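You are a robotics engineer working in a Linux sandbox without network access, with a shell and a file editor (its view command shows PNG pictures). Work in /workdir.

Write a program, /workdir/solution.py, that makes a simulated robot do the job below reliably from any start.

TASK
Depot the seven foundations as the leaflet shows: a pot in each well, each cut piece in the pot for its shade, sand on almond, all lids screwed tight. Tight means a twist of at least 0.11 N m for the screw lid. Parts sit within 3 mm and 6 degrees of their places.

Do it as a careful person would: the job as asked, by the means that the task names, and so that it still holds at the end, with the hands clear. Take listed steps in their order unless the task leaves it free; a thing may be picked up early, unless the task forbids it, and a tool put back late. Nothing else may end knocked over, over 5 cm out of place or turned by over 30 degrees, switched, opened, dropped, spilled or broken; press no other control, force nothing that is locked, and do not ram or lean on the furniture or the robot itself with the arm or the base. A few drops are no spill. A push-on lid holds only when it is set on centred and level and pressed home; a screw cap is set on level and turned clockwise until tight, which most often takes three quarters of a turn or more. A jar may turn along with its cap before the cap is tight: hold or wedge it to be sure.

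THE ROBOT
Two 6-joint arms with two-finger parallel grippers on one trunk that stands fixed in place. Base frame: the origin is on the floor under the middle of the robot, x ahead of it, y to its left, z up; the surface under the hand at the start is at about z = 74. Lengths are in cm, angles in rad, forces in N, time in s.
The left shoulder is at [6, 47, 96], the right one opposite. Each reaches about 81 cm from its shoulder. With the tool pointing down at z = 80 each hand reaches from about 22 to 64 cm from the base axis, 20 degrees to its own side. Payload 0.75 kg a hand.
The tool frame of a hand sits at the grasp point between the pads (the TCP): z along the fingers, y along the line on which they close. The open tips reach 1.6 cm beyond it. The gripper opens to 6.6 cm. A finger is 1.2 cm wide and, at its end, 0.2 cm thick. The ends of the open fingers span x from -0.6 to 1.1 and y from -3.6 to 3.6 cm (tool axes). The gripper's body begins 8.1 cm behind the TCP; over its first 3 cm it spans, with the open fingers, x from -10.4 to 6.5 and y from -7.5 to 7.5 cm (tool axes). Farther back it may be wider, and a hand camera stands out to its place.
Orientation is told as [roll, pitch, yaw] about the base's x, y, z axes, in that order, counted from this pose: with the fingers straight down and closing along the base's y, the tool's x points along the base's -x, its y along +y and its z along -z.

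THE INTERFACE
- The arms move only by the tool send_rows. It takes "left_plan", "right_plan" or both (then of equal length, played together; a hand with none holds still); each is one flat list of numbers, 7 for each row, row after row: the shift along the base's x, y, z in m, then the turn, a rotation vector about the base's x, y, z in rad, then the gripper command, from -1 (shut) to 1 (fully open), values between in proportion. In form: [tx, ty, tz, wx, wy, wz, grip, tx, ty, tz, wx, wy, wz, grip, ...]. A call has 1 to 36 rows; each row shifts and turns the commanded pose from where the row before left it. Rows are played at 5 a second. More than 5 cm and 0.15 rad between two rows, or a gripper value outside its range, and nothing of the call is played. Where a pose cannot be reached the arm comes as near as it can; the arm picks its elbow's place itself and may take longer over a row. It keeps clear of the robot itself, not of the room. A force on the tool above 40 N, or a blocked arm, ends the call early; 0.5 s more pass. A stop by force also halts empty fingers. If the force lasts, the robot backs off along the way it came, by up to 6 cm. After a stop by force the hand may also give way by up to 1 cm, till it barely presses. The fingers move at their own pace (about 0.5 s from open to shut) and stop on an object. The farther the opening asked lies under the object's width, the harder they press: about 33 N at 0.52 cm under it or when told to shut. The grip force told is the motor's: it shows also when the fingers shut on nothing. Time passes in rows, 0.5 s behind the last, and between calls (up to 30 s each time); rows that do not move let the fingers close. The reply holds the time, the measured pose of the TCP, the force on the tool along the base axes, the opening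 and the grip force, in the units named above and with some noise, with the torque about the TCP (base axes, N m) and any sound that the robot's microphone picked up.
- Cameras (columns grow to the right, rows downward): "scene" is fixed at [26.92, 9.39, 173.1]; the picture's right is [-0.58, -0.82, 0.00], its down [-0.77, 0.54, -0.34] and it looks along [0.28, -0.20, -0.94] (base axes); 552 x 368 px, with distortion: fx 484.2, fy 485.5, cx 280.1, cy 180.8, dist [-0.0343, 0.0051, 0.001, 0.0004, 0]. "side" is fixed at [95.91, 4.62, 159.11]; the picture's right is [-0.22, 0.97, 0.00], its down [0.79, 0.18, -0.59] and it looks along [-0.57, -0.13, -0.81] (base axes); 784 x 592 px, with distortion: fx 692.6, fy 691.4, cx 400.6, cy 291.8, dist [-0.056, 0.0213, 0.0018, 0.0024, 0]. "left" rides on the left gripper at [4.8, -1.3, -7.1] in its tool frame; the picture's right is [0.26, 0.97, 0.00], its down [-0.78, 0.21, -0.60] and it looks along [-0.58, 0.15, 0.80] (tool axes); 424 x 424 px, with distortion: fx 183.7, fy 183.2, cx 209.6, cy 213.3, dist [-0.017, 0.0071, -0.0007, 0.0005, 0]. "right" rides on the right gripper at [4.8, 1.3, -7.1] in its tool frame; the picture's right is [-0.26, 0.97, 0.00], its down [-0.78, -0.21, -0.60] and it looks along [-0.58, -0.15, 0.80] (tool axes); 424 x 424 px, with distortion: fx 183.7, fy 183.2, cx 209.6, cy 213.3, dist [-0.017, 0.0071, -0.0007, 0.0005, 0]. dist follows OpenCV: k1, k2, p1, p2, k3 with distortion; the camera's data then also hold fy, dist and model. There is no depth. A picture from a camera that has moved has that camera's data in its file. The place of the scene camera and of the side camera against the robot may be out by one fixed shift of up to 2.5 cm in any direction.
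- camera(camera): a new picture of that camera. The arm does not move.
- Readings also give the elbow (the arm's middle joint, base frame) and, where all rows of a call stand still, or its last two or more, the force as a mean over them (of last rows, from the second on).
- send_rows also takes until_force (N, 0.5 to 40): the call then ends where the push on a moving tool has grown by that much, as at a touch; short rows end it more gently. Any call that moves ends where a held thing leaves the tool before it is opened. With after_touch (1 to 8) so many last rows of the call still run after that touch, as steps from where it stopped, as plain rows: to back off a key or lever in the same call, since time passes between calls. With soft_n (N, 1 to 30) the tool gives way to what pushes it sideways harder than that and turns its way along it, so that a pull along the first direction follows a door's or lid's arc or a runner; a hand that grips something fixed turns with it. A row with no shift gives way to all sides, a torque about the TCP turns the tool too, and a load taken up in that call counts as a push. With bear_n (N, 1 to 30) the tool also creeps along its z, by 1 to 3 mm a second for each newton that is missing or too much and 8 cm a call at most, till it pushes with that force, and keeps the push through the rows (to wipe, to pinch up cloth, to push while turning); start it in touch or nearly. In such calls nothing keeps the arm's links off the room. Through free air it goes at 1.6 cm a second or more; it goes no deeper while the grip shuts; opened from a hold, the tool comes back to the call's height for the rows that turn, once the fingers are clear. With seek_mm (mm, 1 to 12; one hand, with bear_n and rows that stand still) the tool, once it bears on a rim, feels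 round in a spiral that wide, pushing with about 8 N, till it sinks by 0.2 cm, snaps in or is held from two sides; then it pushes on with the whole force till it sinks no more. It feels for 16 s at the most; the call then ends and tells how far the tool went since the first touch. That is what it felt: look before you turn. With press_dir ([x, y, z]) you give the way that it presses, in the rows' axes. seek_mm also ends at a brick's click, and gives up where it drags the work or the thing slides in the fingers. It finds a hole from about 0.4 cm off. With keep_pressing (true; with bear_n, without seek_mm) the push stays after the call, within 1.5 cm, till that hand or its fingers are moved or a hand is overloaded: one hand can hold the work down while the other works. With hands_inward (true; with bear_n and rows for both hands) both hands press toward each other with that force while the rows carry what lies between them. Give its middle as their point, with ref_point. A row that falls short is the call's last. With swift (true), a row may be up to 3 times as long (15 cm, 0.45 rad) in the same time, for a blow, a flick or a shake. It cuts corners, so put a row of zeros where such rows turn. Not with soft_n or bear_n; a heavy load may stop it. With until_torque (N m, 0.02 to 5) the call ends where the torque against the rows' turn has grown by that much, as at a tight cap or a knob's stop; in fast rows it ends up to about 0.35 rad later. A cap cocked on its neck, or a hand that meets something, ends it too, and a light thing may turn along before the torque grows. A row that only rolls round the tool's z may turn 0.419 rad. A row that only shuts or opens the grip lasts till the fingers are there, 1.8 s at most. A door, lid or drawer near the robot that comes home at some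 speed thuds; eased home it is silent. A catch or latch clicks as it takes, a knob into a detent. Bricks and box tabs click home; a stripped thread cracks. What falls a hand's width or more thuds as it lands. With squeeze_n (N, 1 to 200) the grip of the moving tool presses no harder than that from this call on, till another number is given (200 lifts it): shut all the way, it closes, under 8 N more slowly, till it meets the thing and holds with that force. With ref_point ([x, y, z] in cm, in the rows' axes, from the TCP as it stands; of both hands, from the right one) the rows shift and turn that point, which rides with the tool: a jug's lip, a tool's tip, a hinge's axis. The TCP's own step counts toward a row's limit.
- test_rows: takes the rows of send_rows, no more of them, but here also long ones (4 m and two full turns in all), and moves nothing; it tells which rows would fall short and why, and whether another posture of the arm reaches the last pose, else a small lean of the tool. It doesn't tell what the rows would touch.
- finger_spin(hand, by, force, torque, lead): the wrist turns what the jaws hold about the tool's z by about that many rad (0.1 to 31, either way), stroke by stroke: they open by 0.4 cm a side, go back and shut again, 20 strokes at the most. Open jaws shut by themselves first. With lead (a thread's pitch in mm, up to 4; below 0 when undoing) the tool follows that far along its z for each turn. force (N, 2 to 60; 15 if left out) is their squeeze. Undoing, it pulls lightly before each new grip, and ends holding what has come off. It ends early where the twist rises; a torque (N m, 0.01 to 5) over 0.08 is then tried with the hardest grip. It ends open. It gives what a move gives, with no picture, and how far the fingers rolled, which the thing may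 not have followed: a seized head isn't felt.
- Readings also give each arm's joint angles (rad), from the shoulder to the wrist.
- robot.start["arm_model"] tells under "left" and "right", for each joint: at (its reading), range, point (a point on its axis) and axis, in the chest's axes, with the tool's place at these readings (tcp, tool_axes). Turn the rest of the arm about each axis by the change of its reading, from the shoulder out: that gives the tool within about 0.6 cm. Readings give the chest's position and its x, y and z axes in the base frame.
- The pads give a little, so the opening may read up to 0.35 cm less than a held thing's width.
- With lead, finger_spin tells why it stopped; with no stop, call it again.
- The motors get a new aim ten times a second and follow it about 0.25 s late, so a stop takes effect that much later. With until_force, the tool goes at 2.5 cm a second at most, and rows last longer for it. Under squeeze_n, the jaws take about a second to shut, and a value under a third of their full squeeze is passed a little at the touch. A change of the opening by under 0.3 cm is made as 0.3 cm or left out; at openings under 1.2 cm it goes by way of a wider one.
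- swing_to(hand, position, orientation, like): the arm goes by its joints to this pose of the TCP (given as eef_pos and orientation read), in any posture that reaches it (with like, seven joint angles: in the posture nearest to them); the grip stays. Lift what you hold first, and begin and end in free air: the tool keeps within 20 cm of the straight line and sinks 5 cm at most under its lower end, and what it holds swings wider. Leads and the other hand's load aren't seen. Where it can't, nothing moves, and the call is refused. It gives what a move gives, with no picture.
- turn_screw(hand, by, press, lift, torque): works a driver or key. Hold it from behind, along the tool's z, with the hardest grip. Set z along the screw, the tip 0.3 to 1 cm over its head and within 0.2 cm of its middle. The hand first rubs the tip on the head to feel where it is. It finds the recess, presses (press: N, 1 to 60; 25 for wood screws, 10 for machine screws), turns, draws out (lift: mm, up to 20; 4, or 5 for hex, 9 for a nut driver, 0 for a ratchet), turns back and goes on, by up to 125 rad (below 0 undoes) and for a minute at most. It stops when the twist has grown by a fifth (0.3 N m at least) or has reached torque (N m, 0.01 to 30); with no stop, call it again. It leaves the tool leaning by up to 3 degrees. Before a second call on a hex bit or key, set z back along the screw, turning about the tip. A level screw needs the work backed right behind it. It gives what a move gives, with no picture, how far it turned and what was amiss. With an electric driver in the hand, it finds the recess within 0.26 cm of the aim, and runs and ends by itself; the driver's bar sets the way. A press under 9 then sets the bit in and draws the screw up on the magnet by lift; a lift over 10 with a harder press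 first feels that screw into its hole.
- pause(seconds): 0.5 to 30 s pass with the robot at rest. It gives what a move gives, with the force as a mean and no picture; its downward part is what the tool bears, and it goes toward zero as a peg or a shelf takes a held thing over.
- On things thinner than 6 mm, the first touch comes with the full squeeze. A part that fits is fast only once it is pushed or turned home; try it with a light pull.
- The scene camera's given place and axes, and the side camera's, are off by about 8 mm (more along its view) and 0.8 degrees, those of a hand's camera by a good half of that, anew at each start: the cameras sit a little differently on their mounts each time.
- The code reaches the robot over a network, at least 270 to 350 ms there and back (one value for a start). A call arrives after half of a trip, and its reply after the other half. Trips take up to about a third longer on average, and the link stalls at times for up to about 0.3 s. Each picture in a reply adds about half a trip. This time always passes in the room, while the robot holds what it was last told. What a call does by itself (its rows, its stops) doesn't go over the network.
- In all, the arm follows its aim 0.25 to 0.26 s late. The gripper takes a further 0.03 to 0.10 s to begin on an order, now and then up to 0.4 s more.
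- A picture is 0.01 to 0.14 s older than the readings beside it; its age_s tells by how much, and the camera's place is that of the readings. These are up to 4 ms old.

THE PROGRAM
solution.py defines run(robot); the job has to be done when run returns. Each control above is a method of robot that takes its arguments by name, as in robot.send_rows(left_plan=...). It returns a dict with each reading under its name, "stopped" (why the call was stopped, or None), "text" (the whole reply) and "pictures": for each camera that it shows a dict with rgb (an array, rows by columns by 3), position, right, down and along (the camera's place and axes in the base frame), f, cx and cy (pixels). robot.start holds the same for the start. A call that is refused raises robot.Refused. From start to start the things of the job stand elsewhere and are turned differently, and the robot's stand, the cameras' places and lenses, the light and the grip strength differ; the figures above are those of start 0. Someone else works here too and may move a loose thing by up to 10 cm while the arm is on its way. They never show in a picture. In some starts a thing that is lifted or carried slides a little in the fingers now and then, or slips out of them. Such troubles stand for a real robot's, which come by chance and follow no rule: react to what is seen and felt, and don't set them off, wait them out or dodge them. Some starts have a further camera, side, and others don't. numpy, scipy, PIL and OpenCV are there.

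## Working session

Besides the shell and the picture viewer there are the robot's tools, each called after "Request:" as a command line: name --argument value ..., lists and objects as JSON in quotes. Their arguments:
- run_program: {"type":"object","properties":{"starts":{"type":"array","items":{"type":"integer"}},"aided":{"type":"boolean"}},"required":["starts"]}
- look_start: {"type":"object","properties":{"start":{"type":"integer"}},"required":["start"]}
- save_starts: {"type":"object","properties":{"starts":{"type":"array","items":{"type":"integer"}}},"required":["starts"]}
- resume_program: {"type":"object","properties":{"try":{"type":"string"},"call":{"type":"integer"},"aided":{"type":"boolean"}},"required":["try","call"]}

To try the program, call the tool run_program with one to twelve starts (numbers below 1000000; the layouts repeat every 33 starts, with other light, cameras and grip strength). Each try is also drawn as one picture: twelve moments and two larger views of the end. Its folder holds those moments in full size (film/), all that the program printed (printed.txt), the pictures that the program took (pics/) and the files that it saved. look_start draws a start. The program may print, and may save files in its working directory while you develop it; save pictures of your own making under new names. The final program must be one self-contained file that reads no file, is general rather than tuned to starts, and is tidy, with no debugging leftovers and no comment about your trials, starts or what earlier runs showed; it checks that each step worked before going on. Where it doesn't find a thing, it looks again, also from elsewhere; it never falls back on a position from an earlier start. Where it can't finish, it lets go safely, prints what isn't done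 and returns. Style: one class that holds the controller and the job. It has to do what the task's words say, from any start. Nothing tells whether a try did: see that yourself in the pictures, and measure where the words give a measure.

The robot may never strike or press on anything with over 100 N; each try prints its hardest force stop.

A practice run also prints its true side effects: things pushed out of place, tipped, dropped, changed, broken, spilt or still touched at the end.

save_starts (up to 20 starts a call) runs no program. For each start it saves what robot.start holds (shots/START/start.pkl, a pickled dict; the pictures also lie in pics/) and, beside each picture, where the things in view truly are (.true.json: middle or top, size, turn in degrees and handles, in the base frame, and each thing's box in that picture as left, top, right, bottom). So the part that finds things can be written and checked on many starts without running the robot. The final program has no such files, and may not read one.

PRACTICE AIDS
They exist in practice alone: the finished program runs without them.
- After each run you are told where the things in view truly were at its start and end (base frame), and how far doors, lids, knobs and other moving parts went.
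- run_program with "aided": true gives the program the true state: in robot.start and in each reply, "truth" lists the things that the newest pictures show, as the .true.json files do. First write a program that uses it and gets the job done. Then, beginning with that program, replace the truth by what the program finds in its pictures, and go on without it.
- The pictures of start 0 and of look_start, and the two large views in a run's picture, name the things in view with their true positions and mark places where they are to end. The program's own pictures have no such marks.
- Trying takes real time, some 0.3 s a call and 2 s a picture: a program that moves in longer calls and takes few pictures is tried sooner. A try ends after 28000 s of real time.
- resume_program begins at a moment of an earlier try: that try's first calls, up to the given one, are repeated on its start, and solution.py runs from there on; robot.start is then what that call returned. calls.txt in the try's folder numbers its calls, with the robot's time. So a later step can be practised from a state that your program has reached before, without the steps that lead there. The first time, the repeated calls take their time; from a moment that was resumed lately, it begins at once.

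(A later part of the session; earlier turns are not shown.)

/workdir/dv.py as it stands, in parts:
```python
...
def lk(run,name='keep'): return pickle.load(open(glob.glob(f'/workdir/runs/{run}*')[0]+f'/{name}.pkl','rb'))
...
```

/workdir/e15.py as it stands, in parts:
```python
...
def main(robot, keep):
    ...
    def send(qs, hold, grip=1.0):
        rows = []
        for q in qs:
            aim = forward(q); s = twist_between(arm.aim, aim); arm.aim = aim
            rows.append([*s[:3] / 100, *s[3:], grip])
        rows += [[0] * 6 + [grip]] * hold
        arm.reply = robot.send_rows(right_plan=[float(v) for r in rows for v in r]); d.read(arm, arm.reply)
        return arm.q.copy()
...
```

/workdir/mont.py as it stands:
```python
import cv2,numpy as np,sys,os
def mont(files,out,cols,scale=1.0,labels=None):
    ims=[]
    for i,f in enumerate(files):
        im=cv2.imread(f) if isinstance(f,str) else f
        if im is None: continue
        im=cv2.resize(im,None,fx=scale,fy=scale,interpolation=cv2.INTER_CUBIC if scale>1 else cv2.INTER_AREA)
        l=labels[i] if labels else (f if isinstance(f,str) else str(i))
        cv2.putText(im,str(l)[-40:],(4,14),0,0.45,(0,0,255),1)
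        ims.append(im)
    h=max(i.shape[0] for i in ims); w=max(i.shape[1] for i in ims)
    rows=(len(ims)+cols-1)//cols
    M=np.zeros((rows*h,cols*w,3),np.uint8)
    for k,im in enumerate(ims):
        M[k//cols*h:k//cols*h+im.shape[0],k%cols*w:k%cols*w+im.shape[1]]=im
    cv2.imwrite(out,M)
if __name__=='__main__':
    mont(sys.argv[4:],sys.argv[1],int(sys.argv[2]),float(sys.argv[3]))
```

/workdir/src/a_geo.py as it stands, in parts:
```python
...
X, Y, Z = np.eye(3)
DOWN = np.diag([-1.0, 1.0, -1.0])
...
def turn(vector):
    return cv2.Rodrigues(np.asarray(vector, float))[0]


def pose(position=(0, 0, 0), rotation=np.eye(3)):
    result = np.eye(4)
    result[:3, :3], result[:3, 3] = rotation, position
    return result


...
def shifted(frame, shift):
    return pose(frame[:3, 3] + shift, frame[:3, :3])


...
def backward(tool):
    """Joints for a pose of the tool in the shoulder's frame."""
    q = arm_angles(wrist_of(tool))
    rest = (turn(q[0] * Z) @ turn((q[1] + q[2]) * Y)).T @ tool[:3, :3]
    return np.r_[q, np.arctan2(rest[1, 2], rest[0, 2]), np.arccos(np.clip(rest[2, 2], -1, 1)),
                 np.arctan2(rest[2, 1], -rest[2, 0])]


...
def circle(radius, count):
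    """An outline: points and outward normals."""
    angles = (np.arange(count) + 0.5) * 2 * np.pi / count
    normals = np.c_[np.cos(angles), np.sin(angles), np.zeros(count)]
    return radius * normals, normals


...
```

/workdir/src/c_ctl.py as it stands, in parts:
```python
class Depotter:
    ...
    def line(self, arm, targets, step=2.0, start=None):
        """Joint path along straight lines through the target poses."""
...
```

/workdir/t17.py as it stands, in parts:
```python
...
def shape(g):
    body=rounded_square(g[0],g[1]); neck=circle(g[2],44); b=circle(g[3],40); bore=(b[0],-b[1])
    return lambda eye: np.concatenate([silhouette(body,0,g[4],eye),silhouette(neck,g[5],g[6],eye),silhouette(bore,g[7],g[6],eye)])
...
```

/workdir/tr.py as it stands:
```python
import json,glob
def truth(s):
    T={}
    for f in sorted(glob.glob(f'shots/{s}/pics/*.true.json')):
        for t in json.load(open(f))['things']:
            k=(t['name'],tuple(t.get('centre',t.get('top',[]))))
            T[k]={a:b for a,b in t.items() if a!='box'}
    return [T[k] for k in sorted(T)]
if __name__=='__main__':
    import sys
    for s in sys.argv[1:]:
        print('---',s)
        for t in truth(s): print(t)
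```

Request:
run_program --starts '[34,40,51]'

```text
start 34: the program ran to its end; ended at 301 s after 149 calls; force stops 0; side effects: none; picture: runs/023_start34/film.png
truly, at the start (base frame, cm): square pot middle [38.2, 28.5, 75.2], turned 169.0 degrees; square pot middle [55.5, 17.5, 76.0], turned -122.0 degrees; square pot middle [64.1, 27.9, 75.2], turned -36.0 degrees; square pot middle [36.1, -6.5, 76.0], turned -145.0 degrees; square pot middle [33.3, 6.4, 76.0], turned 92.0 degrees; square pot middle [31.2, -26.2, 75.6], turned 103.0 degrees; cut cocoa piece middle [57.6, 9.5, 81.6], turned -90.0 degrees; cut chestnut piece middle [57.6, 4.5, 81.5], turned -90.0 degrees; cut amber piece middle [57.6, -0.5, 81.5], turned -90.0 degrees; cut toffee piece middle [57.6, -5.5, 81.5], turned -90.0 degrees; cut honey piece middle [57.6, -10.5, 81.5], turned -90.0 degrees; cut almond piece middle [57.6, -15.5, 81.5], turned -90.0 degrees; cut sand piece middle [57.6, -20.5, 81.5], turned -90.0 degrees; screw lid middle [60.1, -33.1, 75.1], turned 7.0 degrees; screw lid middle [49.1, -28.1, 75.3], turned 61.0 degrees; screw lid middle [43.2, -29.8, 75.3], turned -90.0 degrees
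truly, at the end (base frame, cm): square pot middle [38.2, 28.5, 75.2], turned 169.0 degrees; square pot middle [55.5, 17.5, 76.0], turned -122.0 degrees; square pot middle [64.1, 27.9, 75.2], turned -36.0 degrees; square pot middle [36.1, -6.5, 76.0], turned -145.0 degrees; square pot middle [33.3, 6.4, 76.0], turned 92.0 degrees; square pot middle [31.2, -26.2, 75.6], turned 103.0 degrees; cut cocoa piece middle [57.6, 9.5, 81.6], turned -90.0 degrees; cut chestnut piece middle [57.6, 4.5, 81.5], turned -90.0 degrees; cut amber piece middle [57.6, -0.5, 81.5], turned -90.0 degrees; cut toffee piece middle [57.6, -5.5, 81.5], turned -90.0 degrees; cut honey piece middle [57.6, -10.5, 81.5], turned -90.0 degrees; cut almond piece middle [57.6, -15.5, 81.5], turned -90.0 degrees; cut sand piece middle [57.6, -20.5, 81.5], turned -90.0 degrees; screw lid middle [60.1, -33.1, 75.1], turned 7.0 degrees; screw lid middle [49.1, -28.1, 75.3], turned 61.0 degrees; screw lid middle [43.2, -29.8, 75.3], turned -90.0 degrees
band [ 1.26 15.66  4.92  2.19  4.64  2.88]
fast15+                mean [-2.3  2.1 -2.8  2.7  1.6 -4.1] sd [1.28 1.99 3.96 1.85 2.58 2.27] recentre shift [ 0.2  0.1 -0.4  0.7  2.8  0.2] [0.43 1.06 3.62 1.3  3.   1.31]
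fast15-                mean [-2.1  0.7 -4.7  0.5  1.8 -5.6] sd [1.66 3.45 5.33 1.13 3.88 3.43] recentre shift [-0.1 -0.4 -1.6 -0.3 -0.2 -1.4] [0.17 0.9  3.24 0.74 2.79 1.28]
fast6+                 mean [-0.7  1.  -1.7  0.8  1.9  0.2] sd [0.69 2.08 4.04 1.72 3.4  2.7 ] recentre shift [ 0.   0.7 -0.5  1.5  0.5 -0.1] [0.3  1.21 2.42 1.22 2.3  0.41]
slow15+                mean [-2.5  0.2 -0.4  0.3 -0.5 -1.4] sd [1.03 0.92 1.98 2.06 1.81 2.84] recentre shift [ 0.3  0.4 -0.7  0.5  0.8  0.2] [0.63 0.8  2.26 1.29 2.15 1.15]
ease30+                mean [-1.8  1.9 -2.3 -0.5  1.1 -0.7] sd [1.31 2.59 3.83 1.38 3.95 2.65] recentre shift [ 0.2  0.3 -0.7  1.5  0.4  0.1] [0.36 1.14 2.75 0.93 4.   0.56]
fast30+                mean [ 1.6  0.2 -5.7 -1.4  3.1  0. ] sd [2.27 4.99 8.92 1.09 4.8  4.12] recentre shift [-0.3  0.6 -1.4  1.8  0.6 -0.5] [0.75 1.84 4.17 1.23 3.56 2.13]
vslow10+               mean [ -1.9   8.2 -18.   -0.4  12.4   0. ] sd [0.77 4.3  9.74 1.56 4.85 2.86] recentre shift [  0.2   0.5 -15.   -0.2   8.3   0.6] [0.46 1.2  8.49 1.54 4.07 1.45]
dither fast            mean [  0.1  17.6 -36.2  -3.4  19.2  -1.5] sd [1.13 3.42 5.38 1.12 4.3  2.3 ] recentre shift [-0.  -1.  -1.2  0.2  1.  -0.1] [0.36 0.92 4.35 1.01 4.13 0.55]
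dither slow            mean [  0.   18.2 -40.   -4.2  16.6  -1.6] sd [1.14 3.05 7.   1.03 4.61 2.18] recentre shift [-0.2 -0.3 -0.   0.4  1.1 -0.2] [0.29 0.52 1.16 0.63 1.62 0.54]

start 40: the program ran to its end; ended at 306 s after 149 calls; force stops 0; side effects: none; picture: runs/023_start40/film.png
truly, at the start (base frame, cm): square pot middle [44.7, 31.1, 75.2], turned -70.0 degrees; square pot middle [42.9, 20.5, 76.0], turned 157.0 degrees; square pot middle [57.1, 20.1, 76.0], turned 165.0 degrees; square pot middle [33.4, 23.0, 75.9], turned -5.0 degrees; square pot middle [38.8, 12.4, 76.0], turned -21.0 degrees; square pot middle [32.1, 6.5, 75.8], turned -136.0 degrees; cut cocoa piece middle [57.6, 9.5, 81.6], turned -90.0 degrees; cut chestnut piece middle [57.6, 4.5, 81.5], turned -90.0 degrees; cut amber piece middle [57.6, -0.5, 81.5], turned -90.0 degrees; cut toffee piece middle [57.6, -5.5, 81.5], turned -90.0 degrees; cut honey piece middle [57.6, -10.5, 81.5], turned -90.0 degrees; cut almond piece middle [57.6, -15.5, 81.5], turned -90.0 degrees; cut sand piece middle [57.6, -20.5, 81.5], turned -90.0 degrees; screw lid middle [56.3, -26.3, 75.3], turned -81.0 degrees; screw lid middle [50.0, -29.8, 75.3], turned -90.0 degrees; screw lid middle [43.0, -28.8, 75.3], turned 14.0 degrees
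truly, at the end (base frame, cm): square pot middle [44.7, 31.1, 75.2], turned -70.0 degrees; square pot middle [42.9, 20.5, 76.0], turned 157.0 degrees; square pot middle [57.1, 20.1, 76.0], turned 165.0 degrees; square pot middle [33.4, 23.0, 75.9], turned -5.0 degrees; square pot middle [38.8, 12.4, 76.0], turned -21.0 degrees; square pot middle [32.1, 6.5, 75.8], turned -136.0 degrees; cut cocoa piece middle [57.6, 9.5, 81.6], turned -90.0 degrees; cut chestnut piece middle [57.6, 4.5, 81.5], turned -90.0 degrees; cut amber piece middle [57.6, -0.5, 81.5], turned -90.0 degrees; cut toffee piece middle [57.6, -5.5, 81.5], turned -90.0 degrees; cut honey piece middle [57.6, -10.5, 81.5], turned -90.0 degrees; cut almond piece middle [57.6, -15.5, 81.5], turned -90.0 degrees; cut sand piece middle [57.6, -20.5, 81.5], turned -90.0 degrees; screw lid middle [56.3, -26.3, 75.3], turned -81.0 degrees; screw lid middle [50.0, -29.8, 75.3], turned -90.0 degrees; screw lid middle [43.0, -28.8, 75.3], turned 14.0 degrees
band [ 1.49 13.33  5.39  2.16  4.36  2.52]
fast15+                mean [-4.9 -6.5 10.1  1.  -6.7 -6.3] sd [1.93 3.69 4.98 1.52 4.45 3.1 ] recentre shift [-0.6 -0.1  7.  -0.3 -7.6 -1.2] [1.01 0.8  1.1  0.72 1.37 0.93]
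fast15-                mean [ -4.   -7.1  16.8   1.9 -13.1  -4.2] sd [2.24 2.68 5.78 1.7  3.81 2.25] recentre shift [ -1.   -0.9  12.5  -0.7 -11.4  -1.9] [1.29 1.37 5.48 1.18 2.32 1.98]
fast6+                 mean [ -5.3 -10.3  18.5   1.3 -10.2  -6.8] sd [0.96 1.36 3.45 1.03 1.63 3.57] recentre shift [ -0.3  -0.1  10.5  -0.  -10.2  -0.5] [0.55 0.93 1.83 1.18 1.95 0.99]
slow15+                mean [ -5.7 -10.5  17.4   1.7  -9.5  -5.1] sd [1.25 1.82 3.34 0.83 3.39 1.88] recentre shift [-0.6 -0.1 10.4  0.1 -9.5 -2.6] [0.4  0.68 3.73 0.96 3.42 1.5 ]
ease30+                mean [ -5.3 -10.5  15.6   0.7  -6.6  -6.9] sd [1.37 2.98 5.6  1.91 2.77 2.02] recentre shift [-0.4  0.8  7.5  0.3 -4.4 -1.5] [0.39 1.04 6.1  0.85 5.25 1.24]
fast30+                mean [ -4.  -11.4  15.8  -0.6  -8.9  -6.2] sd [2.15 3.63 7.86 1.65 3.73 3.34] recentre shift [-3.5  1.5  4.7  0.5 -3.1 -3.1] [2.6  1.8  4.88 0.9  3.59 2.64]
vslow10+               mean [-4.8 -4.   3.9 -0.2  1.6 -4.6] sd [1.03 2.89 8.15 2.13 5.01 2.55] recentre shift [-1.2  0.4 -1.1  0.1  1.3 -1.7] [1.12 1.08 6.98 0.53 6.2  1.93]
dither fast            mean [ -1.9   4.3 -11.3  -2.8   5.3  -4.1] sd [0.58 2.15 3.55 0.9  3.66 2.53] recentre shift [-0.2 -0.4  0.4  0.5  1.1 -0.1] [0.29 0.57 2.94 0.76 4.1  0.71]
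dither slow            mean [ -3.    2.7 -11.2  -2.9   5.7  -4.2] sd [1.4  2.26 2.76 1.36 3.36 1.32] recentre shift [ 0.2  0.1 -2.1 -0.1  3.1  0.2] [0.25 0.52 2.86 0.46 2.52 0.29]

start 51: the program ran to its end; ended at 304 s after 149 calls; force stops 0; side effects: none; picture: runs/023_start51/film.png
truly, at the start (base frame, cm): square pot middle [32.1, 22.2, 75.8], turned -13.0 degrees; square pot middle [57.4, 17.7, 76.0], turned -27.0 degrees; square pot middle [64.7, 26.6, 75.2], turned 126.0 degrees; square pot middle [37.9, -9.7, 76.0], turned -157.0 degrees; square pot middle [31.5, 9.5, 75.7], turned -151.0 degrees; square pot middle [47.8, 29.5, 75.2], turned -119.0 degrees; cut cocoa piece middle [57.6, 9.5, 81.6], turned -90.0 degrees; cut chestnut piece middle [57.6, 4.5, 81.5], turned -90.0 degrees; cut amber piece middle [57.6, -0.5, 81.5], turned -90.0 degrees; cut toffee piece middle [57.6, -5.5, 81.5], turned -90.0 degrees; cut honey piece middle [57.6, -10.5, 81.5], turned -90.0 degrees; cut almond piece middle [57.6, -15.5, 81.5], turned -90.0 degrees; cut sand piece middle [57.6, -20.5, 81.5], turned -90.0 degrees; screw lid middle [32.1, -20.6, 75.1], turned -17.0 degrees; screw lid middle [50.0, -29.8, 75.3], turned -90.0 degrees; screw lid middle [43.2, -29.8, 75.3], turned -90.0 degrees
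truly, at the end (base frame, cm): square pot middle [32.1, 22.2, 75.8], turned -13.0 degrees; square pot middle [57.4, 17.7, 76.0], turned -27.0 degrees; square pot middle [64.7, 26.6, 75.2], turned 126.0 degrees; square pot middle [37.9, -9.7, 76.0], turned -157.0 degrees; square pot middle [31.5, 9.5, 75.7], turned -151.0 degrees; square pot middle [47.8, 29.5, 75.2], turned -119.0 degrees; cut cocoa piece middle [57.6, 9.5, 81.6], turned -90.0 degrees; cut chestnut piece middle [57.6, 4.5, 81.5], turned -90.0 degrees; cut amber piece middle [57.6, -0.5, 81.5], turned -90.0 degrees; cut toffee piece middle [57.6, -5.5, 81.5], turned -90.0 degrees; cut honey piece middle [57.6, -10.5, 81.5], turned -90.0 degrees; cut almond piece middle [57.6, -15.5, 81.5], turned -90.0 degrees; cut sand piece middle [57.6, -20.5, 81.5], turned -90.0 degrees; screw lid middle [32.1, -20.6, 75.1], turned -17.0 degrees; screw lid middle [50.0, -29.8, 75.3], turned -90.0 degrees; screw lid middle [43.2, -29.8, 75.3], turned -90.0 degrees
band [ 2.04 13.53  7.12  1.66  3.48  3.09]
fast15+                mean [-0.5 -2.2  2.1  0.8 -1.3 -1.9] sd [0.66 2.37 4.02 0.94 2.7  2.85] recentre shift [-0.2  1.2 -0.1  0.2  3.3  1.1] [0.38 0.78 1.05 0.73 1.74 2.23]
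fast15-                mean [-1.1  1.7  0.2  0.1 -0.4 -1.8] sd [1.74 2.27 3.67 1.45 2.83 2.02] recentre shift [-0.2 -0.8 -0.5  0.1 -0.1 -0.6] [0.48 0.77 1.63 0.75 1.68 1.13]
fast6+                 mean [-2.4  0.2  0.6  1.9 -0.2  0.3] sd [0.81 1.25 2.1  1.96 2.27 1.16] recentre shift [ 0.   0.3  0.4  0.4  1.7 -0.1] [0.34 0.67 1.3  0.93 1.92 1.15]
slow15+                mean [-2.2 -0.1 -0.1  0.2 -0.   1.4] sd [0.7  1.86 3.43 0.67 2.6  1.63] recentre shift [-0.   1.1 -2.7  0.6  4.8 -0.1] [0.24 1.28 2.53 0.56 2.39 0.87]
ease30+                mean [-2.   1.  -2.7 -1.1  1.6  0.9] sd [1.02 2.37 4.22 1.84 3.36 1.47] recentre shift [ 0.2  1.1 -1.6  0.9  3.9  0.3] [0.53 1.62 2.32 1.77 2.35 1.  ]
fast30+                mean [ 1.4  3.5 -9.5  0.5  6.5  1. ] sd [1.45 3.84 6.69 1.66 4.16 3.06] recentre shift [ 0.1  1.  -4.8 -0.2  7.   1.2] [0.41 0.77 2.24 0.95 1.25 2.31]
vslow10+               mean [ -0.1  10.6 -22.   -2.5  17.3   4.9] sd [1.09 4.89 9.38 2.14 7.09 1.71] recentre shift [  0.4   2.6 -20.8   0.2  15.9   0.8] [ 0.66  1.91 11.18  1.14  6.62  1.09]
dither fast            mean [  0.8  22.1 -43.3  -2.7  25.3   0.4] sd [0.61 1.41 3.03 1.   1.65 1.86] recentre shift [ 0.1 -1.   1.7 -0.5 -1.7  0.2] [0.38 0.44 1.6  0.94 1.   0.55]
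dither slow            mean [ -0.3  17.8 -44.8  -2.2  25.    0. ] sd [0.35 1.35 2.74 1.53 2.37 1.06] recentre shift [-0.2 -0.2  0.1  0.6  0.1 -0.3] [0.29 0.62 1.44 0.9  1.95 0.43]
```

```bash
cd /workdir && head -c 1500 runs/023_start34/calls.txt; echo; cat > t42.py <<'E'
from dv import *
import matplotlib; matplotlib.use('Agg'); import matplotlib.pyplot as plt
fig,ax=plt.subplots(3,2,figsize=(16,10))
for j,s in enumerate((34,40,51)):
    L=lk(f'023_start{s}','log'); p=np.zeros(3); R=np.eye(3); D=[]
    for name,kw,r in L:
        P=np.array(kw['right_plan']).reshape(-1,7)
        for row in P: p=p+row[:3]*100; R=turn(row[3:6])@R
        M=Rotation.from_euler('xyz',r['right_orientation']).as_matrix()
        D.append(np.r_[np.array(r['right_eef_pos'])-p,Rotation.from_matrix(M@R.T).as_rotvec()*1000])
    D=np.array(D); D[:,:3]-=D[5,:3]
    ax[j,0].plot(D[:,:3],'.-'); ax[j,1].plot(D[:,3:],'.-'); ax[j,0].grid(); ax[j,1].grid()
plt.tight_layout(); plt.savefig('v/a.png',dpi=90)
E
python t42.py
```

```text
1 3.1 s send_rows
2 4.8 s send_rows
3 6.4 s send_rows
4 8.0 s send_rows
5 9.7 s send_rows
6 11.8 s send_rows
7 13.0 s send_rows
8 15.2 s send_rows
9 16.4 s send_rows
10 18.5 s send_rows
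11 19.7 s send_rows
12 21.8 s send_rows
13 23.0 s send_rows
14 25.0 s send_rows
15 26.3 s send_rows
16 28.3 s send_rows
17 29.7 s send_rows
18 31.7 s send_rows
19 33.0 s send_rows
20 35.0 s send_rows
21 36.3 s send_rows
22 38.4 s send_rows
23 39.6 s send_rows
24 41.6 s send_rows
25 42.9 s send_rows
26 44.9 s send_rows
27 46.2 s send_rows
28 48.2 s send_rows
29 49.5 s send_rows
30 51.5 s send_rows
31 52.8 s send_rows
32 54.9 s send_rows
33 56.1 s send_rows
34 58.3 s send_rows
35 59.5 s send_rows
36 61.6 s send_rows
37 62.8 s send_rows
38 64.9 s send_rows
39 66.2 s send_rows
40 68.3 s send_rows
41 69.5 s send_rows
42 71.6 s send_rows
43 72.8 s send_rows
44 74.9 s send_rows
45 76.1 s send_rows
46 78.1 s send_rows
47 79.4 s send_rows
48 81.5 s send_rows
49 82.8 s send_rows
50 85.0 s send_rows
51 86.2 s send_rows
52 88.3 s send_rows
53 89.5 s send_rows
54 92.1 s send_rows
55 93.5 s send_rows
56 96.1 s send_rows
57 97.4 s send_rows
58 100.1 s send_rows
59 101.3 s send_rows
60 104.0 s send_rows
61 105.2 s send_rows
62 107.9 s send_rows
63 109.1 s send_rows
64 111.7 s send_rows
65 113.0 s send_rows
66 115.6 s send_rows
67 116.8 s send_rows
68 119.5 s send_rows
69 120.8 s send_rows
70 123.2 s send_rows
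71 124.5 s send_rows
72 127.0 s send_rows
73 128.2 s send_rows
74 130.7 s send_rows
75 131.9 s send_rTraceback (most recent call last):
  File "/workdir/t42.py", line 2, in <module>
    import matplotlib; matplotlib.use('Agg'); import matplotlib.pyplot as plt
    ^^^^^^^^^^^^^^^^^
ModuleNotFoundError: No module named 'matplotlib'
```

```bash
cd /workdir && cat > plot.py <<'E'
import numpy as np, cv2
COL=[(0,0,220),(0,160,0),(220,0,0),(0,160,200),(200,0,200),(160,160,0)]
def panel(Y,X=None,w=780,h=300,title='',line=True):
    Y=np.array(Y,float); Y=Y[:,None] if Y.ndim==1 else Y; X=np.arange(len(Y)) if X is None else np.array(X,float)
    im=np.full((h,w,3),255,np.uint8); lo,hi=np.nanmin(Y),np.nanmax(Y); hi+=1e-9
    px=lambda x:int(50+(x-X.min())/(np.ptp(X)+1e-9)*(w-60)); py=lambda y:int(h-20-(y-lo)/(hi-lo)*(h-35))
    for y in np.linspace(lo,hi,5): cv2.line(im,(50,py(y)),(w,py(y)),(225,)*3); cv2.putText(im,f'{y:.2f}',(0,py(y)+4),0,.4,(0,0,0))
    for x in np.linspace(X.min(),X.max(),7): cv2.putText(im,f'{x:.3g}',(px(x)-10,h-4),0,.4,(0,0,0))
    for k in range(Y.shape[1]):
        P=[(px(x),py(y)) for x,y in zip(X,Y[:,k]) if np.isfinite(y)]
        for p in P: cv2.circle(im,p,2,COL[k%6],-1)
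        if line: cv2.polylines(im,[np.array(P)],False,COL[k%6])
    cv2.putText(im,title,(60,12),0,.45,(0,0,0)); return im
def save(panels,cols=2,f='/workdir/v/a.png'):
    panels=panels+[np.full_like(panels[0],255)]*(-len(panels)%cols)
    cv2.imwrite(f,np.vstack([np.hstack(panels[i:i+cols]) for i in range(0,len(panels),cols)]))
E
cat > t42.py <<'E'
from dv import *
from plot import *
o=[]
for j,s in enumerate((34,40,51)):
    L=lk(f'023_start{s}','log'); p=np.zeros(3); R=np.eye(3); D=[]
    for name,kw,r in L:
        P=np.array(kw['right_plan']).reshape(-1,7)
        for row in P: p=p+row[:3]*100; R=turn(row[3:6])@R
        M=Rotation.from_euler('xyz',r['right_orientation']).as_matrix()
        D.append(np.r_[np.array(r['right_eef_pos'])-p,Rotation.from_matrix(M@R.T).as_rotvec()*1000])
    D=np.array(D); D[:,:3]-=D[5,:3]
    o+=[panel(D[:,:3],title=f'{s} pos-cmd xyz=RGB'),panel(D[:,3:],title='rot')]
save(o)
E
python t42.py
```

```text
(no output)
```

View /workdir/v/a.png

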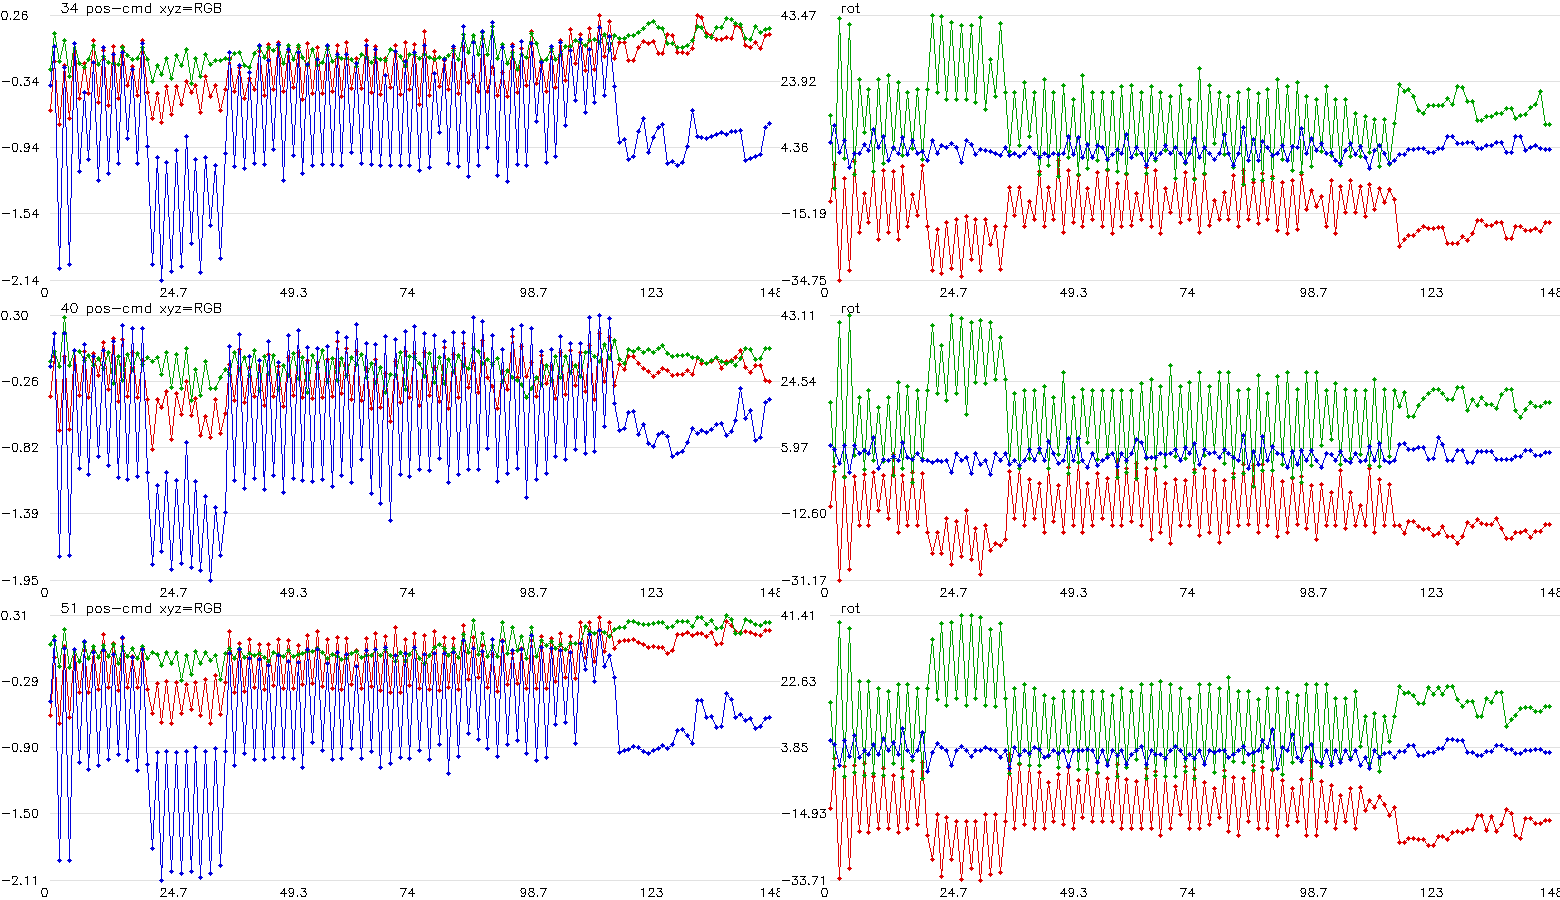

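```bash
cd /workdir && cat > t43.py <<'E'
from dv import *
s=sys.argv[1]; L=lk(f'023_start{s}','log')
import pickle
p=np.zeros(3); R=np.eye(3); C=[]; Q=[]; M=[]
for name,kw,r in L:
    P=np.array(kw['right_plan']).reshape(-1,7)
    for row in P: p=p+row[:3]*100; R=turn(row[3:6])@R
    C.append(pose(p,R@DOWN)); Q.append(np.delete(r['right_joint angles'],2)); M.append(pose(r['right_eef_pos'],Rotation.from_euler('xyz',r['right_orientation']).as_matrix()@DOWN))
Q=np.array(Q); sh=np.array([6,-47,96.])
off=np.mean([M[i][:3,3]-C[i][:3,3] for i in range(1,5)],0)
QC=np.array([backward(shifted(c,off-sh)) for c in C])
D=(Q-QC)*1000
for i in range(int(sys.argv[2]),int(sys.argv[3])): print(i,len(L[i][1]['right_plan'])//7,(Q[i]*1000).round(),(QC[i]*1000).round(1),D[i].round(1),L[i][2]['right_eef_pos'])
E
python t43.py 51 5 22; echo; python t43.py 51 53 69; echo; python t43.py 51 101 125
```

```text
5 6 [ 649.  679. 1094.   -2. 1372.  649.] [ 652.2  679.  1129.4   -0.4 1340.2  659.6] [ -3.2   0.  -35.4  -1.6  31.8 -10.6] [48.06, -15.14, 89.52]
6 2 [ 649.  681. 1096.   -2. 1377.  651.] [ 649.2  660.2 1129.7   -0.6 1332.6  652.4] [ -0.2  20.8 -33.7  -1.4  44.4  -1.4] [47.98, -15.21, 89.47]
7 6 [ 653.  677. 1094.   -7. 1375.  656.] [ 653.4  676.8 1131.1   -4.2 1341.9  660.2] [ -0.4   0.2 -37.1  -2.8  33.1  -4.2] [48.0, -15.12, 89.66]
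8 2 [ 653.  679. 1096.   -7. 1379.  656.] [ 651.6  657.6 1129.6   -4.3 1335.5  658.6] [  1.4  21.4 -33.6  -2.7  43.5  -2.6] [47.92, -15.16, 89.54]
9 6 [ 651.  682. 1091.   -7. 1375.  654.] [ 651.4  678.3 1130.1   -2.4 1339.5  659.6] [ -0.4   3.7 -39.1  -4.6  35.5  -5.6] [48.09, -15.18, 89.51]
10 2 [ 651.  682. 1094.   -7. 1375.  654.] [ 650.   660.9 1128.7   -5.1 1333.7  657.2] [  1.   21.1 -34.7  -1.9  41.3  -3.2] [48.04, -15.21, 89.43]
11 6 [ 648.  682. 1087.   -7. 1377.  653.] [ 650.9  676.2 1131.9   -3.1 1340.9  661.9] [ -2.9   5.8 -44.9  -3.9  36.1  -8.9] [48.22, -15.24, 89.58]
12 2 [ 648.  682. 1087.   -7. 1379.  653.] [ 647.2  662.4 1123.6   -4.3 1336.7  655.2] [  0.8  19.6 -36.6  -2.7  42.3  -2.2] [48.18, -15.27, 89.56]
13 6 [ 651.  686. 1086.   -5. 1379.  654.] [ 654.   678.1 1131.    -3.1 1339.6  661.9] [ -3.    7.9 -45.   -1.9  39.4  -7.9] [48.07, -15.08, 89.47]
14 2 [ 651.  686. 1084.   -5. 1386.  654.] [ 651.3  665.4 1122.    -4.1 1338.9  657.2] [ -0.3  20.6 -38.   -0.9  47.1  -3.2] [48.01, -15.17, 89.49]
15 6 [ 649.  679. 1089.   -5. 1379.  649.] [ 652.2  675.6 1131.5   -1.1 1341.4  661.6] [ -3.2   3.4 -42.5  -3.9  37.6 -12.6] [48.12, -15.16, 89.75]
16 2 [ 649.  681. 1089.   -5. 1381.  649.] [ 649.   658.5 1124.7   -2.7 1338.2  652.6] [ -0.   22.5 -35.7  -2.3  42.8  -3.6] [48.08, -15.19, 89.72]
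17 6 [ 648.  681. 1096.   -5. 1375.  656.] [ 650.3  677.3 1130.7   -4.  1341.5  661.5] [ -2.3   3.7 -34.7  -1.   33.5  -5.5] [48.06, -15.3, 89.5]
18 2 [ 648.  682. 1096.   -5. 1377.  656.] [ 647.8  660.3 1130.3   -3.4 1336.6  660.6] [  0.2  21.7 -34.3  -1.6  40.4  -4.6] [48.03, -15.34, 89.37]
19 6 [ 651.  677. 1098.   -5. 1372.  651.] [ 652.5  676.2 1132.2   -2.2 1341.   661. ] [ -1.5   0.8 -34.2  -2.8  31.  -10. ] [48.02, -15.17, 89.58]
20 2 [ 651.  679. 1098.   -5. 1375.  656.] [ 650.   656.9 1133.6   -2.7 1331.   653.6] [  1.   22.1 -35.6  -2.3  44.    2.4] [47.97, -15.21, 89.51]
21 6 [ 649.  682. 1089.   -5. 1374.  654.] [ 646.6  649.2 1120.7   -4.3 1331.6  655. ] [  2.4  32.8 -31.7  -0.7  42.4  -1. ] [48.17, -15.1, 89.53]

53 9 [ 648.  684. 1087.   -3. 1379.  651.] [ 652.1  678.3 1130.1   -1.2 1341.1  658.6] [ -4.1   5.7 -43.1  -1.8  37.9  -7.6] [48.17, -15.19, 89.53]
54 2 [ 648.  684. 1082.   -3. 1384.  651.] [ 647.6  663.9 1122.6   -1.6 1338.   653.9] [  0.4  20.1 -40.6  -1.4  46.   -2.9] [48.17, -15.17, 89.66]
55 9 [ 649.  684. 1084.   -3. 1379.  656.] [ 654.   676.7 1130.2   -0.8 1339.4  660.9] [ -5.    7.3 -46.2  -2.2  39.6  -4.9] [48.18, -15.06, 89.62]
56 2 [ 649.  686. 1080.   -3. 1384.  658.] [ 649.8  664.1 1119.2   -2.6 1338.2  660.4] [ -0.8  21.9 -39.2  -0.4  45.8  -2.4] [48.15, -15.05, 89.68]
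57 9 [ 646.  682. 1091.   -3. 1377.  656.] [ 650.8  676.7 1130.    -0.8 1340.5  661.8] [ -4.8   5.3 -39.   -2.2  36.5  -5.8] [48.19, -15.29, 89.5]
58 2 [ 646.  682. 1091.   -3. 1379.  658.] [ 645.9  663.6 1124.2   -1.7 1338.1  661.2] [  0.1  18.4 -33.2  -1.3  40.9  -3.2] [48.15, -15.3, 89.48]
59 9 [ 648.  681. 1094.   -7. 1374.  654.] [ 652.6  678.  1130.9   -3.  1340.6  661.8] [ -4.6   3.  -36.9  -4.   33.4  -7.8] [48.15, -15.25, 89.5]
60 2 [ 648.  681. 1094.   -7. 1375.  656.] [ 647.6  660.3 1130.1   -3.5 1331.7  658.4] [  0.4  20.7 -36.1  -3.5  43.3  -2.4] [48.1, -15.3, 89.49]
61 9 [ 646.  684. 1093.   -7. 1377.  656.] [ 650.9  679.3 1131.7   -2.8 1341.6  659.5] [ -4.9   4.7 -38.7  -4.2  35.4  -3.5] [48.15, -15.37, 89.39]
62 2 [ 646.  686. 1087.   -7. 1384.  656.] [ 646.4  664.6 1126.2   -5.2 1338.9  659.6] [ -0.4  21.4 -39.2  -1.8  45.1  -3.6] [48.15, -15.37, 89.46]
63 9 [ 649.  684. 1089.   -5. 1381.  653.] [ 651.6  677.1 1129.1   -2.3 1342.8  659.1] [ -2.6   6.9 -40.1  -2.7  38.2  -6.1] [48.06, -15.23, 89.47]
64 2 [ 649.  686. 1087.   -5. 1384.  654.] [ 649.   663.3 1125.8   -3.6 1339.4  656.8] [  0.   22.7 -38.8  -1.4  44.6  -2.8] [48.02, -15.26, 89.45]
65 9 [ 649.  679. 1093.   -5. 1372.  656.] [ 653.1  676.9 1129.9   -0.6 1339.   659.1] [ -4.1   2.1 -36.9  -4.4  33.   -3.1] [48.15, -15.14, 89.61]
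66 2 [ 649.  679. 1091.   -3. 1377.  656.] [ 648.8  659.2 1128.4   -2.3 1331.1  659.3] [  0.2  19.8 -37.4  -0.7  45.9  -3.3] [48.12, -15.16, 89.66]
67 9 [ 651.  684. 1087.   -7. 1379.  654.] [ 654.1  676.2 1132.3   -1.8 1342.2  660.5] [ -3.1   7.8 -45.3  -5.2  36.8  -6.5] [48.08, -15.14, 89.58]
68 2 [ 651.  686. 1087.   -5. 1382.  654.] [ 650.2  662.1 1124.1   -3.9 1338.6  658.1] [  0.8  23.9 -37.1  -1.1  43.4  -4.1] [48.02, -15.16, 89.48]

101 15 [ 651.  688. 1079.  -10. 1384.  661.] [ 652.8  677.9 1129.6   -4.1 1339.2  661.9] [ -1.8  10.1 -50.6  -5.9  44.8  -0.9] [48.22, -15.08, 89.59]
102 2 [ 651.  691. 1073.   -7. 1389.  661.] [ 650.5  667.6 1113.9   -6.6 1343.1  664.1] [  0.5  23.4 -40.9  -0.4  45.9  -3.1] [48.17, -15.01, 89.59]
103 15 [ 651.  689. 1079.   -9. 1384.  660.] [ 652.7  679.  1130.2   -1.2 1339.3  658.6] [ -1.7  10.  -51.2  -7.8  44.7   1.4] [48.15, -15.06, 89.5]
104 2 [ 651.  689. 1068.   -9. 1396.  660.] [ 650.7  669.3 1114.    -4.2 1344.4  661.7] [  0.3  19.7 -46.   -4.8  51.6  -1.7] [48.17, -15.01, 89.8]
105 15 [ 649.  689. 1077.   -9. 1389.  658.] [ 651.2  677.4 1131.1   -2.2 1340.7  660.3] [ -2.2  11.6 -54.1  -6.8  48.3  -2.3] [48.22, -15.19, 89.54]
106 2 [ 649.  691. 1065.   -9. 1400.  658.] [ 648.9  670.6 1110.3   -6.8 1350.1  662.4] [  0.1  20.4 -45.3  -2.2  49.9  -4.4] [48.27, -15.15, 89.85]
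107 15 [ 653.  689. 1077.   -9. 1389.  658.] [ 654.   677.1 1132.2   -4.  1340.5  660.3] [ -1.   11.9 -55.2  -5.   48.5  -2.3] [48.11, -15.11, 89.51]
108 2 [ 653.  695. 1066.   -9. 1398.  660.] [ 651.4  669.3 1113.7   -6.8 1348.   660.9] [  1.6  25.7 -47.7  -2.2  50.   -0.9] [48.16, -15.02, 89.63]
109 15 [ 648.  695. 1065.   -3. 1398.  656.] [ 652.6  676.1 1130.6   -0.4 1341.5  660.3] [ -4.6  18.9 -65.6  -2.6  56.5  -4.3] [48.26, -15.09, 89.69]
110 2 [ 649.  696. 1033.   -3. 1421.  658.] [ 647.9  673.4 1100.1   -1.1 1358.2  660. ] [  1.1  22.6 -67.1  -1.9  62.8  -2. ] [48.49, -14.85, 90.49]
111 15 [ 649.  693. 1059.  -14. 1401.  660.] [ 650.4  675.2 1130.    -3.7 1342.8  658.1] [ -1.4  17.8 -71.  -10.3  58.2   1.9] [48.37, -15.13, 89.84]
112 2 [ 649.  696. 1033.  -10. 1421.  660.] [ 649.4  673.  1095.7  -10.2 1361.2  663.6] [ -0.4  23.  -62.7   0.2  59.8  -3.6] [48.56, -14.95, 90.53]
113 15 [ 651.  695. 1059.  -12. 1396.  656.] [ 651.6  675.3 1131.6   -4.1 1339.2  658.4] [ -0.6  19.7 -72.6  -7.9  56.8  -2.4] [48.4, -15.06, 89.82]
114 2 [ 651.  696. 1026.  -12. 1421.  656.] [ 650.5  672.3 1097.6  -11.2 1355.5  660.9] [  0.5  23.7 -71.6  -0.8  65.5  -4.9] [48.68, -14.87, 90.65]
115 15 [ 649.  703. 1054.  -12. 1405.  658.] [ 651.2  677.6 1132.    -3.2 1340.1  661.3] [ -2.2  25.4 -78.   -8.8  64.9  -3.3] [48.32, -15.14, 89.46]
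116 2 [ 649.  710. 1019.  -12. 1429.  660.] [ 649.5  682.3 1091.8   -9.4 1365.   661.4] [ -0.5  27.7 -72.8  -2.6  64.   -1.4] [48.64, -14.92, 90.19]
117 10 [ 651.  705. 1047.   -9. 1401.  656.] [ 651.   661.  1126.8   -2.5 1335.6  657.4] [ -0.   44.  -79.8  -6.5  65.4  -1.4] [48.42, -14.85, 89.6]
118 2 [ 651.  703. 1047.   -9. 1401.  656.] [ 651.   661.  1126.8   -2.5 1335.6  657.4] [ -0.   42.  -79.8  -6.5  65.4  -1.4] [48.43, -14.85, 89.62]
119 10 [ 649.  705. 1045.   -9. 1403.  653.] [ 648.8  661.4 1125.6   -3.8 1336.7  657.1] [  0.2  43.6 -80.6  -5.2  66.3  -4.1] [48.52, -14.9, 89.64]
120 2 [ 649.  705. 1045.   -9. 1403.  653.] [ 648.8  661.4 1125.6   -3.8 1336.7  657.1] [  0.2  43.6 -80.6  -5.2  66.3  -4.1] [48.53, -14.9, 89.67]
121 10 [ 651.  705. 1047.   -9. 1400.  656.] [ 648.9  663.6 1124.6   -2.2 1336.9  656.1] [  2.1  41.4 -77.6  -6.8  63.1  -0.1] [48.49, -14.89, 89.57]
122 2 [ 651.  705. 1051.   -9. 1398.  656.] [ 648.9  663.6 1124.6   -2.2 1336.9  656.1] [  2.1  41.4 -73.6  -6.8  61.1  -0.1] [48.47, -14.9, 89.54]
123 10 [ 651.  705. 1049.   -9. 1401.  654.] [ 648.8  662.4 1125.1   -3.4 1336.8  655.1] [  2.2  42.6 -76.1  -5.6  64.2  -1.1] [48.46, -14.92, 89.57]
124 2 [ 651.  703. 1049.   -9. 1401.  654.] [ 648.8  662.4 1125.1   -3.4 1336.8  655.1] [  2.2  40.6 -76.1  -5.6  64.2  -1.1] [48.47, -14.91, 89.6]
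```

```bash
cd /workdir && cat > t44.py <<'E'
from dv import *
for s in (34,40,51):
    L=lk(f'023_start{s}','log'); 
    P=[np.array(kw['right_plan']).reshape(-1,7) for _,kw,_ in L]
    for dec in (3,4,5):
        E=np.cumsum([(p.round(dec)-p)[:,:6].sum(0) for p in P],0)*1000
        print(s,dec,[ (E[i]-E[5]).round(1).tolist() for i in (20,100,116,148)])
print((P[101]*1000).round(2)); print((P[102]*1000).round(2)); print((P[53]*1000).round(2))
print(L[53][2].keys())
E
python t44.py
```

```text
34 3 [[-6.0, 1.4, -4.4, 4.0, -0.1, -2.3], [-7.0, 7.6, -0.7, 2.5, -10.3, -13.7], [-20.4, -15.8, -16.5, 0.5, -6.2, 1.3], [-17.6, -13.9, -14.5, 1.8, -22.4, 17.5]]
34 4 [[0.1, 0.2, 0.5, -0.1, -0.2, 0.0], [-0.3, 0.1, 0.6, -0.7, 0.0, -0.6], [3.4, 2.3, 2.8, 0.4, 1.2, -1.7], [3.4, 2.6, 2.0, 0.7, 1.2, -1.7]]
34 5 [[0.0, -0.0, 0.0, -0.0, -0.0, -0.0], [0.0, 0.1, 0.0, 0.0, -0.0, -0.0], [0.0, 0.1, -0.0, 0.0, -0.1, -0.0], [0.1, 0.1, 0.0, 0.0, -0.1, -0.1]]
40 3 [[-2.4, 0.9, -6.8, 1.7, 4.4, -3.3], [6.6, 14.3, -15.9, 0.5, -19.8, -23.0], [-6.0, -2.0, -34.0, 1.3, -17.8, -9.2], [-8.6, 1.2, -32.4, -0.4, -17.0, -6.0]]
40 4 [[0.1, -0.4, 0.3, -0.2, 0.1, 0.0], [-0.3, -0.9, 0.9, 0.0, -0.3, 0.1], [1.8, 1.4, 3.2, 1.1, 1.0, -0.8], [2.1, 2.1, 3.0, 0.9, 1.0, -0.6]]
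40 5 [[-0.0, 0.0, 0.0, 0.0, -0.0, -0.0], [-0.0, 0.0, 0.0, -0.0, -0.0, -0.1], [-0.0, 0.0, -0.0, 0.0, -0.0, -0.1], [-0.0, 0.1, -0.0, -0.0, -0.0, -0.0]]
51 3 [[0.3, 1.9, 0.6, -0.1, 3.0, -3.9], [5.3, 8.6, -1.0, -14.3, -20.4, -29.3], [-7.7, -10.4, -13.2, -10.2, -14.8, -15.6], [-6.0, -6.8, -15.0, -13.8, -23.9, -20.3]]
51 4 [[0.2, -0.1, -0.1, -0.3, -0.2, 0.3], [1.1, 0.0, 0.5, -0.2, 0.7, 0.4], [4.0, 2.4, 3.2, 0.8, 1.7, -0.1], [4.4, 2.3, 2.9, 1.0, 1.8, -0.9]]
51 5 [[-0.0, -0.0, -0.0, -0.0, -0.0, 0.0], [0.0, 0.0, -0.0, 0.0, 0.0, -0.0], [0.0, 0.0, -0.0, -0.0, 0.1, -0.0], [-0.0, 0.1, -0.1, 0.0, 0.1, -0.0]]
[[  11.71   -3.91   15.9    17.72  -51.4     2.9  1000.  ]
 [   0.      0.      0.      0.      0.      0.   1000.  ]
 [   0.      0.      0.      0.      0.      0.   1000.  ]
 [  -6.51   -1.35  -19.    -26.01   40.69   -2.72 1000.  ]
 [  -0.84    0.28   -0.84   -0.99    2.99   -0.19 1000.  ]
 [  -0.84    0.28   -0.84   -0.99    2.99   -0.19 1000.  ]
 [  -0.84    0.28   -0.84   -1.      2.99   -0.19 1000.  ]
 [  -0.84    0.27   -0.84   -1.01    2.99   -0.19 1000.  ]
 [  -0.84    0.27   -0.84   -1.01    2.98   -0.19 1000.  ]
 [  -0.85    0.27   -0.83   -1.02    2.98   -0.19 1000.  ]
 [  -0.85    0.27   -0.83   -1.03    2.98   -0.19 1000.  ]
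 [  -0.85    0.27   -0.83   -1.03    2.98   -0.19 1000.  ]
 [  -0.85    0.26   -0.83   -1.04    2.98   -0.2  1000.  ]
 [  -0.85    0.26   -0.83   -1.04    2.97   -0.2  1000.  ]
 [   0.      0.      0.      0.      0.      0.   1000.  ]]
[[  4.29   1.17  10.04  11.5  -19.08  -3.85 600.  ]
 [  0.     0.     0.     0.     0.     0.   600.  ]]
[[  15.25   -3.34   22.22   27.97  -62.6     4.06 1000.  ]
 [   0.      0.      0.      0.      0.      0.   1000.  ]
 [   0.      0.      0.      0.      0.      0.   1000.  ]
 [  -6.4    -1.21  -19.11  -25.71   40.87   -2.7  1000.  ]
 [  -3.13    1.08   -3.18   -3.63   11.26   -0.68 1000.  ]
 [  -3.15    1.05   -3.16   -3.72   11.23   -0.69 1000.  ]
 [  -3.17    1.02   -3.13   -3.8    11.2    -0.71 1000.  ]
 [  -3.19    0.99   -3.1    -3.89   11.17   -0.72 1000.  ]
 [   0.      0.      0.      0.      0.      0.   1000.  ]]
dict_keys(['stopped', 'time_s', 'left_eef_pos', 'left_orientation', 'left_ft_force', 'left_moment', 'left_gripper_width', 'left_grip_force', 'left_joint angles', 'left_elbow', 'right_eef_pos', 'right_orientation', 'right_ft_force', 'right_moment', 'right_gripper_width', 'right_grip_force', 'right_joint angles', 'right_elbow', "right joints allow a turn about the tool's z of", 'chest position', 'chest axes'])
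```

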